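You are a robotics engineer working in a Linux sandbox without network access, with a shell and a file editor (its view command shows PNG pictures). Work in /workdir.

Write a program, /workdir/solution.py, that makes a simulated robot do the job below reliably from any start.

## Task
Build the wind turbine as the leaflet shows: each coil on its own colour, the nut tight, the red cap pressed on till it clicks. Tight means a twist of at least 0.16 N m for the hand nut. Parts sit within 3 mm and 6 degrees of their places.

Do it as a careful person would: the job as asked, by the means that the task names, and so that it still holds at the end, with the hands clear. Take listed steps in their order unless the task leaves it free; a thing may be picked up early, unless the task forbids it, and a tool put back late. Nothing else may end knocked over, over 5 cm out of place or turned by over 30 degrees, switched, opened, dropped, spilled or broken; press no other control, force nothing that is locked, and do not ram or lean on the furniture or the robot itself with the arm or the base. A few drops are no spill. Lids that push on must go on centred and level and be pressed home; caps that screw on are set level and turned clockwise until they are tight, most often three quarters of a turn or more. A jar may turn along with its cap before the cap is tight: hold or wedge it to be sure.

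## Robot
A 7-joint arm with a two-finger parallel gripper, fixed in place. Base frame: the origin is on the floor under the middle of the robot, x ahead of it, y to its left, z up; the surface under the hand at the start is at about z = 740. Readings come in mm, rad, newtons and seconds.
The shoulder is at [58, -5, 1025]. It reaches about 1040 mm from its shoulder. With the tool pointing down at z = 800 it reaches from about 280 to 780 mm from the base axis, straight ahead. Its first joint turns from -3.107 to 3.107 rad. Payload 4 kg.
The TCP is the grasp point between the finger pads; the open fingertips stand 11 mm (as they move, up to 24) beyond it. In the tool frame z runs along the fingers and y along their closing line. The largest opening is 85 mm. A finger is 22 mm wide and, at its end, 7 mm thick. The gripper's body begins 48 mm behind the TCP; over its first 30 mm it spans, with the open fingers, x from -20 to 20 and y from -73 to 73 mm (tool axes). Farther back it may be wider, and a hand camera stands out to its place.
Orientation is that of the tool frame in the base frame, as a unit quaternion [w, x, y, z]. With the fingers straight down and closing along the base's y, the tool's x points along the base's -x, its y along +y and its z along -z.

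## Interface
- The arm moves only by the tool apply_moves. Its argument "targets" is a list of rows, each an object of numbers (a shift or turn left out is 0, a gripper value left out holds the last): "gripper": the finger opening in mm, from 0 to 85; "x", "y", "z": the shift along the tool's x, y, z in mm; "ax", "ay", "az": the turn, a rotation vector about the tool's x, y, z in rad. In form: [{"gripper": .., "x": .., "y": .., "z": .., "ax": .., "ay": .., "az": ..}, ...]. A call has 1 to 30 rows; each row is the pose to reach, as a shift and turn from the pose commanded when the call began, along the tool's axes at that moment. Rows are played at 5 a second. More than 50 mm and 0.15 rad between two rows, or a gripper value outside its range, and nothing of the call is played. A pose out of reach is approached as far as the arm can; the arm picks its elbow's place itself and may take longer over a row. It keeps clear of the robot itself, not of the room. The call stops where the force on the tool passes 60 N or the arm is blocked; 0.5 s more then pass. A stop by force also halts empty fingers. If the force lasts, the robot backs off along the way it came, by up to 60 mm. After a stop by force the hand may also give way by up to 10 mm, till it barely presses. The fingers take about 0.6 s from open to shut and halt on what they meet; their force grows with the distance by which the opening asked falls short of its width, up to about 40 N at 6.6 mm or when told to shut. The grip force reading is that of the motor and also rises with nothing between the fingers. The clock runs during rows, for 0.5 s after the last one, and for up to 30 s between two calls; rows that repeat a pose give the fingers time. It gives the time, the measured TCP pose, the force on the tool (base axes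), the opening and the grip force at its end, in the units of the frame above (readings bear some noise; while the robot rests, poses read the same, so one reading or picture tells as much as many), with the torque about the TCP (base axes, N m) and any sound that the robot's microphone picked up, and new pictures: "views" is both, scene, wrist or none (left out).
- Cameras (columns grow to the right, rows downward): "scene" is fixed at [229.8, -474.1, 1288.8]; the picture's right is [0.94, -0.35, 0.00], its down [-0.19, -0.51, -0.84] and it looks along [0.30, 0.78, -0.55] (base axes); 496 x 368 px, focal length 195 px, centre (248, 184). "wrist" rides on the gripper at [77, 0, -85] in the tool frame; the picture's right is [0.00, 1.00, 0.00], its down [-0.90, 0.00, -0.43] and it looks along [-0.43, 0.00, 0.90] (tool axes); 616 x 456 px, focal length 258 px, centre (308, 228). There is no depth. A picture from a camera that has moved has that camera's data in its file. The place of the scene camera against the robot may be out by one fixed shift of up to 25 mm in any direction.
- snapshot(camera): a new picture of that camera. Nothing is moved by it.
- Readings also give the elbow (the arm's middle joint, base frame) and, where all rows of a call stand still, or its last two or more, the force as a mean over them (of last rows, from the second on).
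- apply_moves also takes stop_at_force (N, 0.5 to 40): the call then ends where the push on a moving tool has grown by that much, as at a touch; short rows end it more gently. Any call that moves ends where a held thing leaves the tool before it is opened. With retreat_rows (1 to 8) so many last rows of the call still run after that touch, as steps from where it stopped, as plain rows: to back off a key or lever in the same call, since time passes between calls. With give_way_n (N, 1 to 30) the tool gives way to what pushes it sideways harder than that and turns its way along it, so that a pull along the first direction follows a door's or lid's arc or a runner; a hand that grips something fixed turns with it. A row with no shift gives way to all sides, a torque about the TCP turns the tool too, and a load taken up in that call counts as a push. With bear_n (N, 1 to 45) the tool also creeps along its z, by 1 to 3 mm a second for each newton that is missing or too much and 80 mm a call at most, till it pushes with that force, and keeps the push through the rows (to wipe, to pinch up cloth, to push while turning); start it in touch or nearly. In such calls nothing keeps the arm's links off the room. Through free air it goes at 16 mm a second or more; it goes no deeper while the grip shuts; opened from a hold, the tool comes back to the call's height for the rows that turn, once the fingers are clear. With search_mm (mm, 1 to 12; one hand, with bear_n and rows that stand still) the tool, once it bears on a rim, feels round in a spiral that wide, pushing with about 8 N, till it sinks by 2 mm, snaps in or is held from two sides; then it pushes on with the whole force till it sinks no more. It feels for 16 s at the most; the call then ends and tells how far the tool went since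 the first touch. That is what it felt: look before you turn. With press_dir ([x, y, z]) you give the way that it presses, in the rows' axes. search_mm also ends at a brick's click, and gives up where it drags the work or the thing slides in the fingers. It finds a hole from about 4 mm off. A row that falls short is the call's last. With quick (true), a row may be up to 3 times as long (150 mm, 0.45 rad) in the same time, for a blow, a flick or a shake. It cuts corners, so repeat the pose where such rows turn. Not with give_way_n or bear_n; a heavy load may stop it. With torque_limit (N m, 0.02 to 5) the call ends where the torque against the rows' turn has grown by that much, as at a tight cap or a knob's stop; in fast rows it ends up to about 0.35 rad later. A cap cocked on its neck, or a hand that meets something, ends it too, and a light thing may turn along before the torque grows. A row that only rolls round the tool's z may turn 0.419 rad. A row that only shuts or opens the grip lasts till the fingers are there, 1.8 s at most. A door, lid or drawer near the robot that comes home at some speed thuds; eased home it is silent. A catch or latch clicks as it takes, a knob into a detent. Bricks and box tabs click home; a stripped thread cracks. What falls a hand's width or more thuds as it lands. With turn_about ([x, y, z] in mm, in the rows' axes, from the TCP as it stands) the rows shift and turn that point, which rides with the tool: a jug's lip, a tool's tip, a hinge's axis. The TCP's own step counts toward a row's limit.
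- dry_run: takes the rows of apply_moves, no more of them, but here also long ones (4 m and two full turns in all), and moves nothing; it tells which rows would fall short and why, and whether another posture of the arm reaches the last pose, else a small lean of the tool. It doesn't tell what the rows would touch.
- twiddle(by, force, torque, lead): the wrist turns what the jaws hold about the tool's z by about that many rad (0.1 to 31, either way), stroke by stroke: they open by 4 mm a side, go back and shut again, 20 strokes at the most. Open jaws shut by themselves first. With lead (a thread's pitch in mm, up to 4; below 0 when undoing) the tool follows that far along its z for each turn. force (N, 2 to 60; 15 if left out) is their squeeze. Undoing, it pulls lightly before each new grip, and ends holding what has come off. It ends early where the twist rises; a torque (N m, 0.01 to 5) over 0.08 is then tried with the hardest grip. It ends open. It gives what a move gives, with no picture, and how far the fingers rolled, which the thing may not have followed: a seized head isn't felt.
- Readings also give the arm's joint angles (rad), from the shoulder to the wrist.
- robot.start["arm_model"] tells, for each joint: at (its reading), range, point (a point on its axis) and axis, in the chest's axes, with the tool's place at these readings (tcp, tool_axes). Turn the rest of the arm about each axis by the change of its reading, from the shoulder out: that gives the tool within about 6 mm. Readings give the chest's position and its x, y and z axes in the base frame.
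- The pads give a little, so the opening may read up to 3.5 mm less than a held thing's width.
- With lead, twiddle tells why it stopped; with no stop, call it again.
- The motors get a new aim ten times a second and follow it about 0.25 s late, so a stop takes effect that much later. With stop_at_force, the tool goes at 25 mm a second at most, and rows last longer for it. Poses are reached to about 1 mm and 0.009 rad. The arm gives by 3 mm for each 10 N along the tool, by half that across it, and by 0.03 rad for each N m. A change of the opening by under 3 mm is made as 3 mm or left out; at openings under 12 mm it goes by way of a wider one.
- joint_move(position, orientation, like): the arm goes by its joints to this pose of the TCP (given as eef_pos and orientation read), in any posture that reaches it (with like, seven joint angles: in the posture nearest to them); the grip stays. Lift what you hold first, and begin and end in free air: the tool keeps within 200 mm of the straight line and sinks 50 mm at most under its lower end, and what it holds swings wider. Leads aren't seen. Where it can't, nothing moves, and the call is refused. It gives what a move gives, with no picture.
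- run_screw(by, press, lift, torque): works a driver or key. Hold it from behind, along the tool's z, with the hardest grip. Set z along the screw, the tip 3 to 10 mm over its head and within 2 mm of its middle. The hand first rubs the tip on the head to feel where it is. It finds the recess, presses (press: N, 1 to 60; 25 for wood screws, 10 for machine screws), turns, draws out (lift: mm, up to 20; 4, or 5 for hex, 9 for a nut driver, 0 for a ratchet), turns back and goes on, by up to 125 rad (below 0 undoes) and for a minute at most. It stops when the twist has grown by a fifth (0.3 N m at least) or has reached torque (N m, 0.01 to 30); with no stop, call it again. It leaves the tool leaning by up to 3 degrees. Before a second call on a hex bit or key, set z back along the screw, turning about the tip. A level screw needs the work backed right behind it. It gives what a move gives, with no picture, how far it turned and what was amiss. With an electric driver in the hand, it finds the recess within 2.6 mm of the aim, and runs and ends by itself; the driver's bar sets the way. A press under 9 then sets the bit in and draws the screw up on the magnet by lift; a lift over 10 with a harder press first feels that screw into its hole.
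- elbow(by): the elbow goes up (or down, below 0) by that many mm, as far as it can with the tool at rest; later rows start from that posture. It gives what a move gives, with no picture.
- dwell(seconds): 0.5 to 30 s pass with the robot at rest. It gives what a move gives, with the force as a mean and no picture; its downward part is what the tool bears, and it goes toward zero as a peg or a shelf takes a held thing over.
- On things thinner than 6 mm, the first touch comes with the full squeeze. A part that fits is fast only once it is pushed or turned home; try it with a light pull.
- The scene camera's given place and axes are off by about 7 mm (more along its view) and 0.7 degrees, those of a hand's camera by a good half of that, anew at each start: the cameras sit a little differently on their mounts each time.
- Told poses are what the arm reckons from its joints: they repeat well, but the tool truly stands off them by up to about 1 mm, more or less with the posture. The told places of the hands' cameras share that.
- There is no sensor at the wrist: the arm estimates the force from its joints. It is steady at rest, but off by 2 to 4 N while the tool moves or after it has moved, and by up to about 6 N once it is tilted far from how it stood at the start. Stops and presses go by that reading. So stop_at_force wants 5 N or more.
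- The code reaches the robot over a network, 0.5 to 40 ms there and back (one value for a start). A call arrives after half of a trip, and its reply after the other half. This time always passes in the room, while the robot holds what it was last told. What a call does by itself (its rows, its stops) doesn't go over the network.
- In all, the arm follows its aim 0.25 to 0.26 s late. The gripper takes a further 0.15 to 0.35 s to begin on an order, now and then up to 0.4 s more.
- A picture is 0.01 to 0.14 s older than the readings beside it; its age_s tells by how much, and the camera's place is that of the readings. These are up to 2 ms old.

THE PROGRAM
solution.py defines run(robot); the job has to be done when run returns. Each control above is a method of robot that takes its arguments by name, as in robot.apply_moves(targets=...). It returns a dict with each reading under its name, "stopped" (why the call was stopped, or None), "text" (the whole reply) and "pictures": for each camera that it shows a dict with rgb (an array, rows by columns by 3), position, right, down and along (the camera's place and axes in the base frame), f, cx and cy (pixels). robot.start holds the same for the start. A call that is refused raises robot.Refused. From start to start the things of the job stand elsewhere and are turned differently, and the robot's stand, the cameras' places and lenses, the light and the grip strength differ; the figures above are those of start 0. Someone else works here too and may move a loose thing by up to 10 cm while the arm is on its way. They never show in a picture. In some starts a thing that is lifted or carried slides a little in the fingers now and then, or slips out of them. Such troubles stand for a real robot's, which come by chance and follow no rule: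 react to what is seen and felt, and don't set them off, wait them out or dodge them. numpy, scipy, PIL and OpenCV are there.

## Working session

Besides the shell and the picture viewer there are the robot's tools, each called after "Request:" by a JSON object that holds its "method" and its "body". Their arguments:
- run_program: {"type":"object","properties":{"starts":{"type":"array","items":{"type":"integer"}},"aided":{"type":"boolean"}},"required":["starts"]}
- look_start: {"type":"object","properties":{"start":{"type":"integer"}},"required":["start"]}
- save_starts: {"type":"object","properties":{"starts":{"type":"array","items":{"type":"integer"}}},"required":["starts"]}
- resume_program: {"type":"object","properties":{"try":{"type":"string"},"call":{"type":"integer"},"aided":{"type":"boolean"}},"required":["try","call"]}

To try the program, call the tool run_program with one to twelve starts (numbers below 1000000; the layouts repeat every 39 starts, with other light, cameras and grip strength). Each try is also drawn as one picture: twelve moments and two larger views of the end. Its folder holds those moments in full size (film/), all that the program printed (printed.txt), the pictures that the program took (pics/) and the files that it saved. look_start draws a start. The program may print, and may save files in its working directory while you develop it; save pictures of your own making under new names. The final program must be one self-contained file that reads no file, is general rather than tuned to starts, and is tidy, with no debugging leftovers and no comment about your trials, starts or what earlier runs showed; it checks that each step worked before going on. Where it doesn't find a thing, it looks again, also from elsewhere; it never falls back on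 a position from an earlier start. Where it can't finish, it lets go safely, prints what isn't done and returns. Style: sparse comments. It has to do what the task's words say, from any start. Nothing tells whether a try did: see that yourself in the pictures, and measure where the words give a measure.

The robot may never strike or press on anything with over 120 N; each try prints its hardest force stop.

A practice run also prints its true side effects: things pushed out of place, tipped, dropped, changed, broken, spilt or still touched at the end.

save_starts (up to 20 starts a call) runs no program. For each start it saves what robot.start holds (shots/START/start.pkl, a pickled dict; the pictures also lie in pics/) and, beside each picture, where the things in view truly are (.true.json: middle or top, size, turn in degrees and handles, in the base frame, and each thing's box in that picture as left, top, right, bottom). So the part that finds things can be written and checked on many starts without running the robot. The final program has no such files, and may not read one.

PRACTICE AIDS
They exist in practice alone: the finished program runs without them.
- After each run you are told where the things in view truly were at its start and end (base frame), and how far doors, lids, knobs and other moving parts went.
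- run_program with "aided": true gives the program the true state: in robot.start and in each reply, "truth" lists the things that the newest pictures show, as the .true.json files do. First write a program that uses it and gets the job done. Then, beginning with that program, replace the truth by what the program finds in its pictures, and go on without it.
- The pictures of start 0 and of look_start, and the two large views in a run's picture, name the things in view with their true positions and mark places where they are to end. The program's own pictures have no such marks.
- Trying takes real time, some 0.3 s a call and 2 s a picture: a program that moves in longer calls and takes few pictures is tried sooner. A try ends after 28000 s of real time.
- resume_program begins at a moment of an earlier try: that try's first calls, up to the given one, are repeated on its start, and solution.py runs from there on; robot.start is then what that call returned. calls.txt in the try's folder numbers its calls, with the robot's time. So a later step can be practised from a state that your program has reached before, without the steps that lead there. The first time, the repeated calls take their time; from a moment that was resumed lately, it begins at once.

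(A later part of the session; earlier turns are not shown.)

View /workdir/v/a.png

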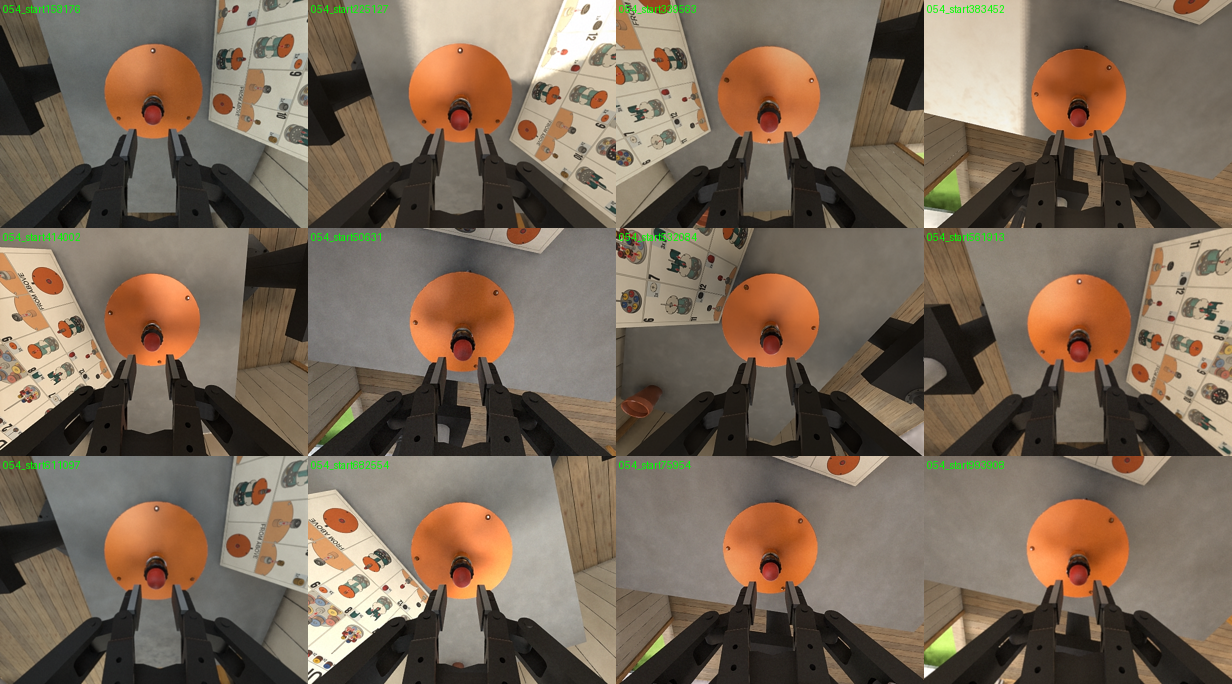

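View /workdir/v/b.png

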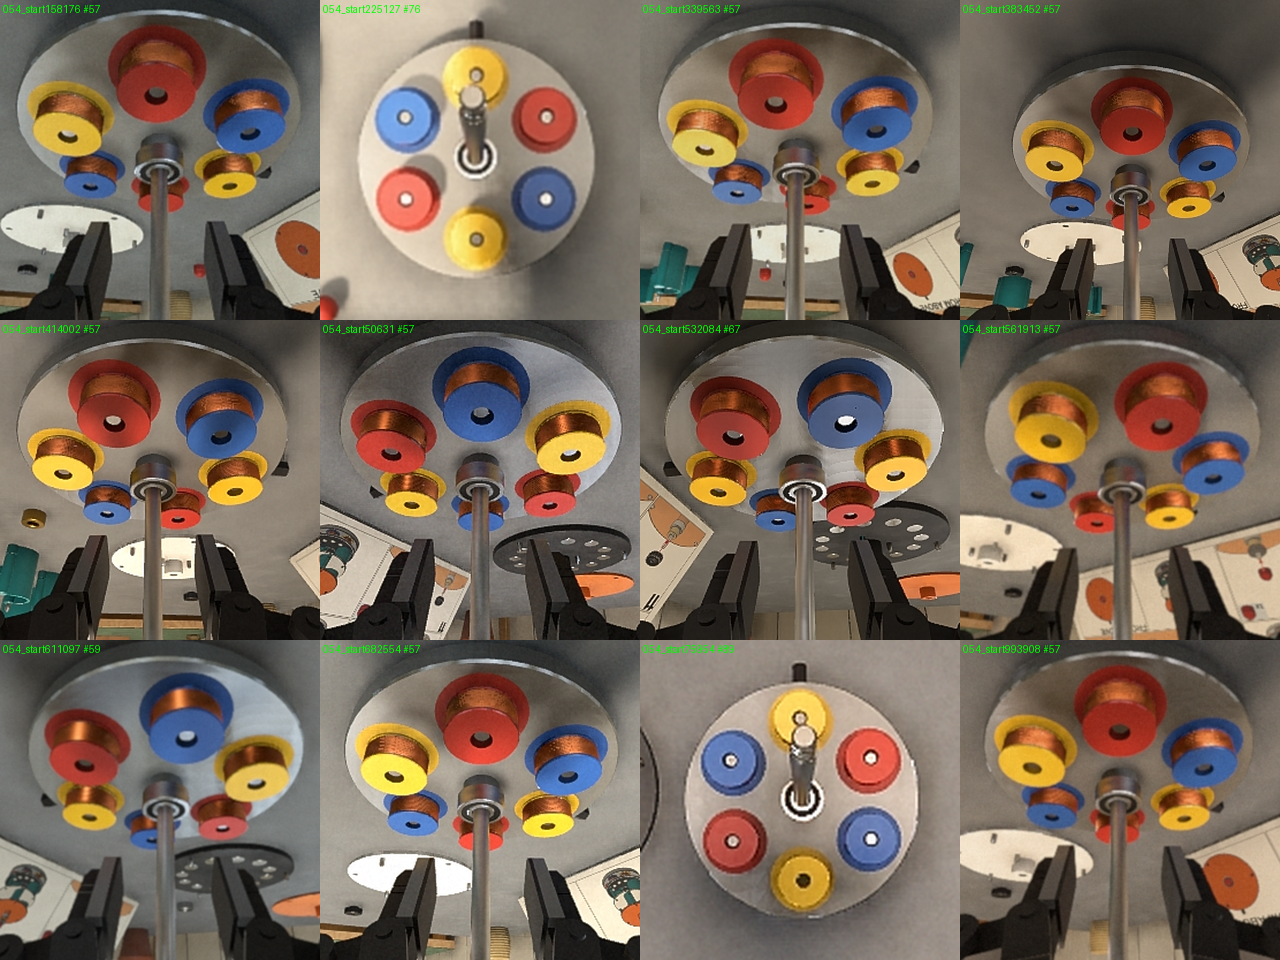

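View /workdir/v/c.png

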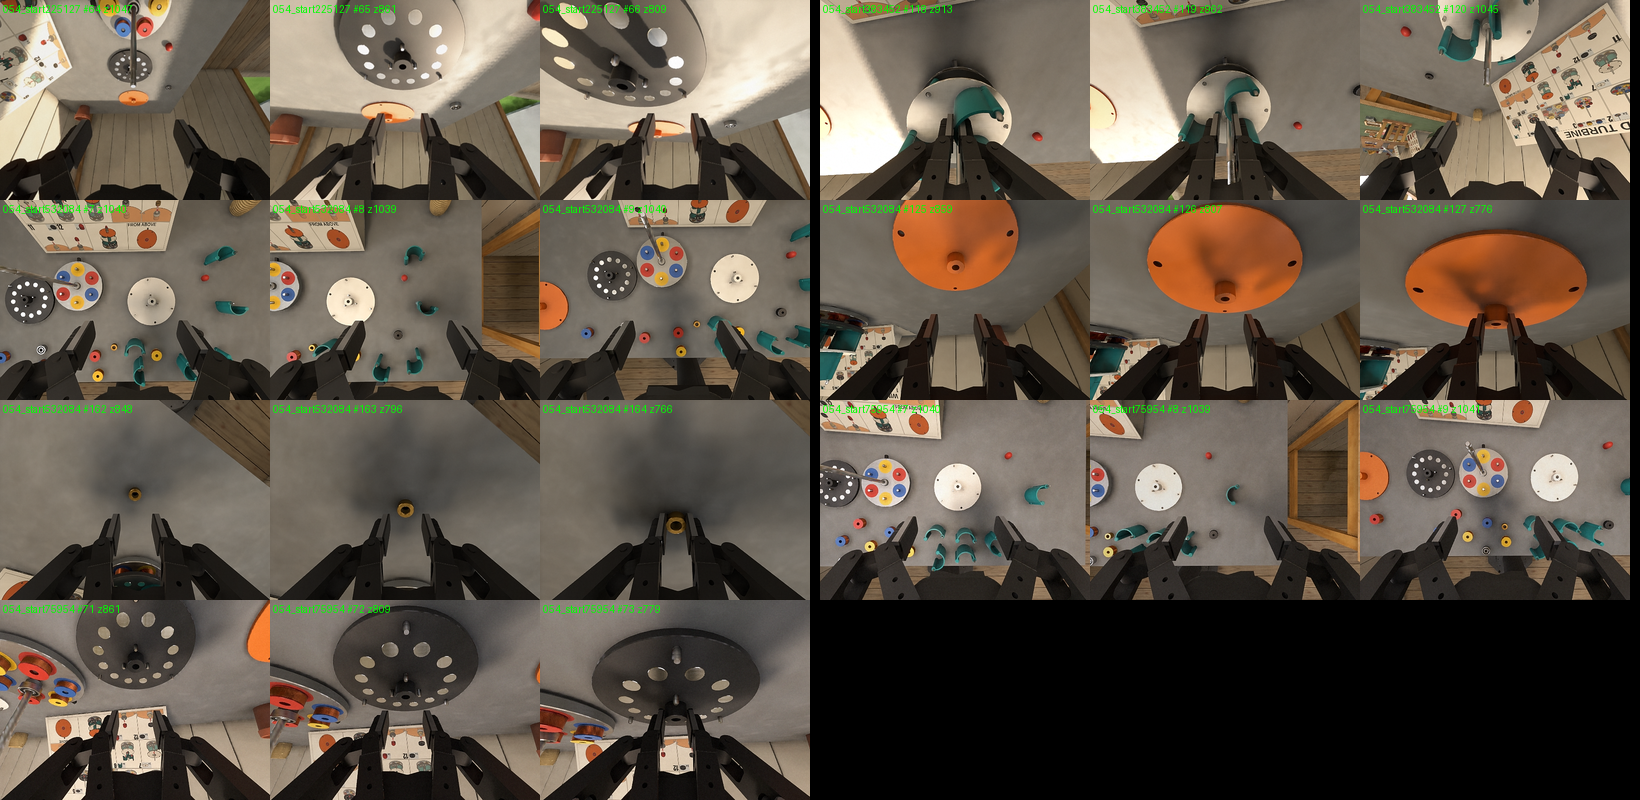

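View /workdir/runs/054_start75954/film.png

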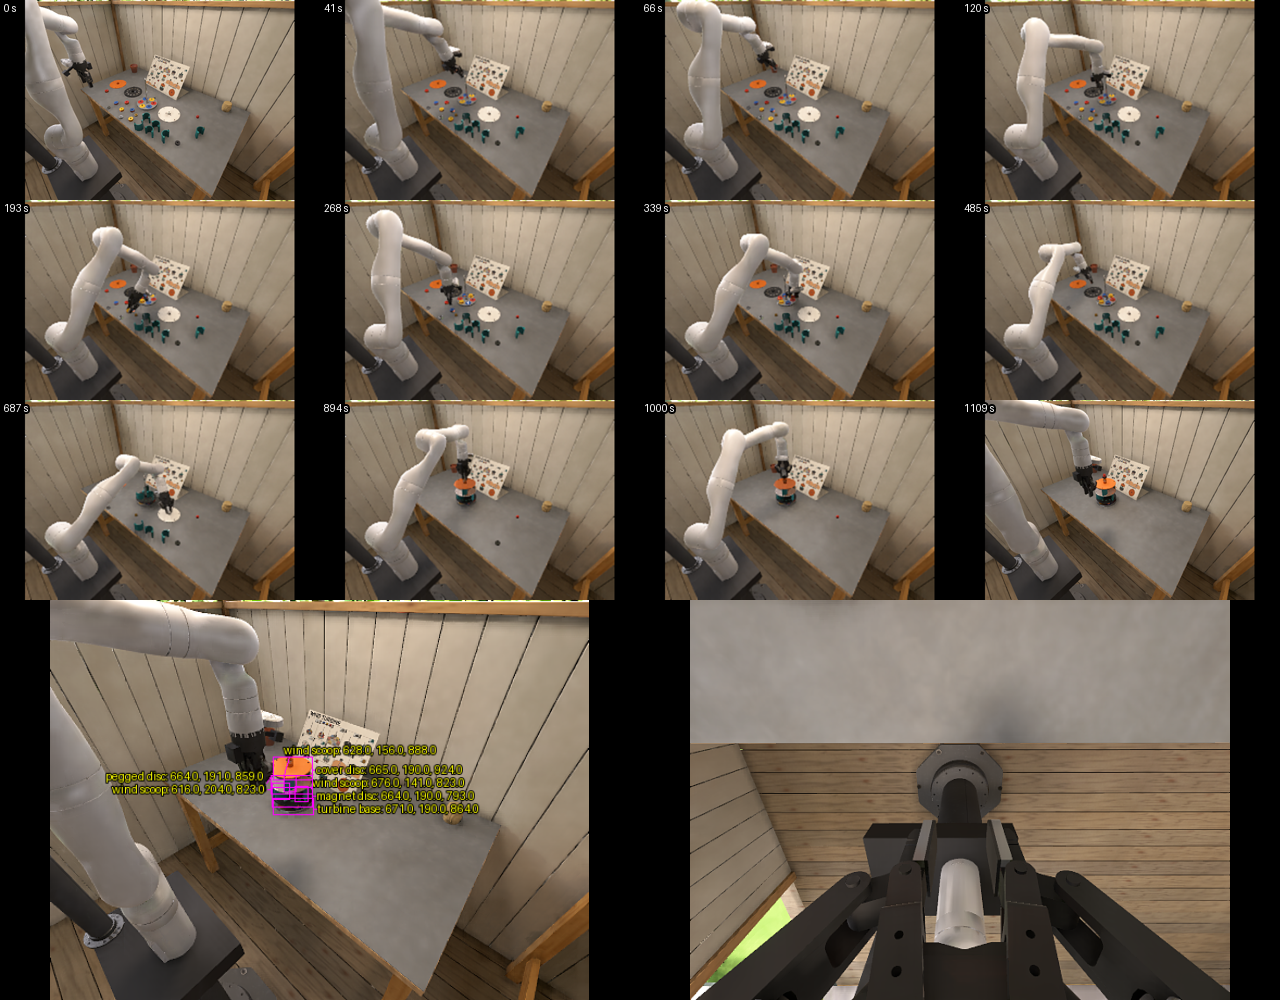

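```bash
cd /workdir && cmp solution.py sol_final_v9b.py && echo "same as v9b" && wc -l solution.py && python3 -c "import ast;ast.parse(open('solution.py').read());print('parses')" && grep -nE "open\(|pickle|truth|imwrite|\.save\(|np\.load|json" solution.py; ls -d */ | head -50; ls -t tries 2>/dev/null | head -30
```

```text
same as v9b
2039 solution.py
parses
pics/
runs/
shots/
src/
src_v1/
src_v2/
src_v4a/
src_v4b/
src_v4c/
src_v5a/
src_v5b/
src_v6a/
src_v7a/
src_v7b/
src_v7c/
src_v7d/
src_v8a/
src_v8b/
src_v8c/
src_v9a/
src_v9b/
start0/
states/
v/
```

```bash
cd /workdir && ls runs | tail -16; d=$(ls -d runs/054* | head -1); echo $d; ls $d | head -30; for d in runs/054*; do echo "== $d"; find $d -maxdepth 2 -name printed.txt -exec sh -c 'echo {}; tail -n 4 {}' \; ; done
```

```text
053_start1062
053_start1063
053_start1081
053_start1091
054_start158176
054_start225127
054_start339563
054_start383452
054_start414002
054_start50631
054_start532084
054_start561913
054_start611097
054_start682554
054_start75954
054_start993908
runs/054_start158176
calls.txt
film
film.png
pics
printed.txt
solution.py
== runs/054_start158176
runs/054_start158176/printed.txt
The turbine is built.
== runs/054_start225127
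runs/054_start225127/printed.txt
The turbine is built.
== runs/054_start339563
runs/054_start339563/printed.txt
The turbine is built.
== runs/054_start383452
runs/054_start383452/printed.txt
The turbine is built.
== runs/054_start414002
runs/054_start414002/printed.txt
The turbine is built.
== runs/054_start50631
runs/054_start50631/printed.txt
The turbine is built.
== runs/054_start532084
runs/054_start532084/printed.txt
The turbine is built.
== runs/054_start561913
runs/054_start561913/printed.txt
The turbine is built.
== runs/054_start611097
runs/054_start611097/printed.txt
The turbine is built.
== runs/054_start682554
runs/054_start682554/printed.txt
The turbine is built.
== runs/054_start75954
runs/054_start75954/printed.txt
The turbine is built.
== runs/054_start993908
runs/054_start993908/printed.txt
The turbine is built.
```

```bash
cd /workdir && for d in runs/054*; do cmp -s solution.py $d/solution.py && echo "same $d" || echo "DIFFERENT $d"; done
```

```text
same runs/054_start158176
same runs/054_start225127
same runs/054_start339563
same runs/054_start383452
same runs/054_start414002
same runs/054_start50631
same runs/054_start532084
same runs/054_start561913
same runs/054_start611097
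same runs/054_start682554
same runs/054_start75954
same runs/054_start993908
```

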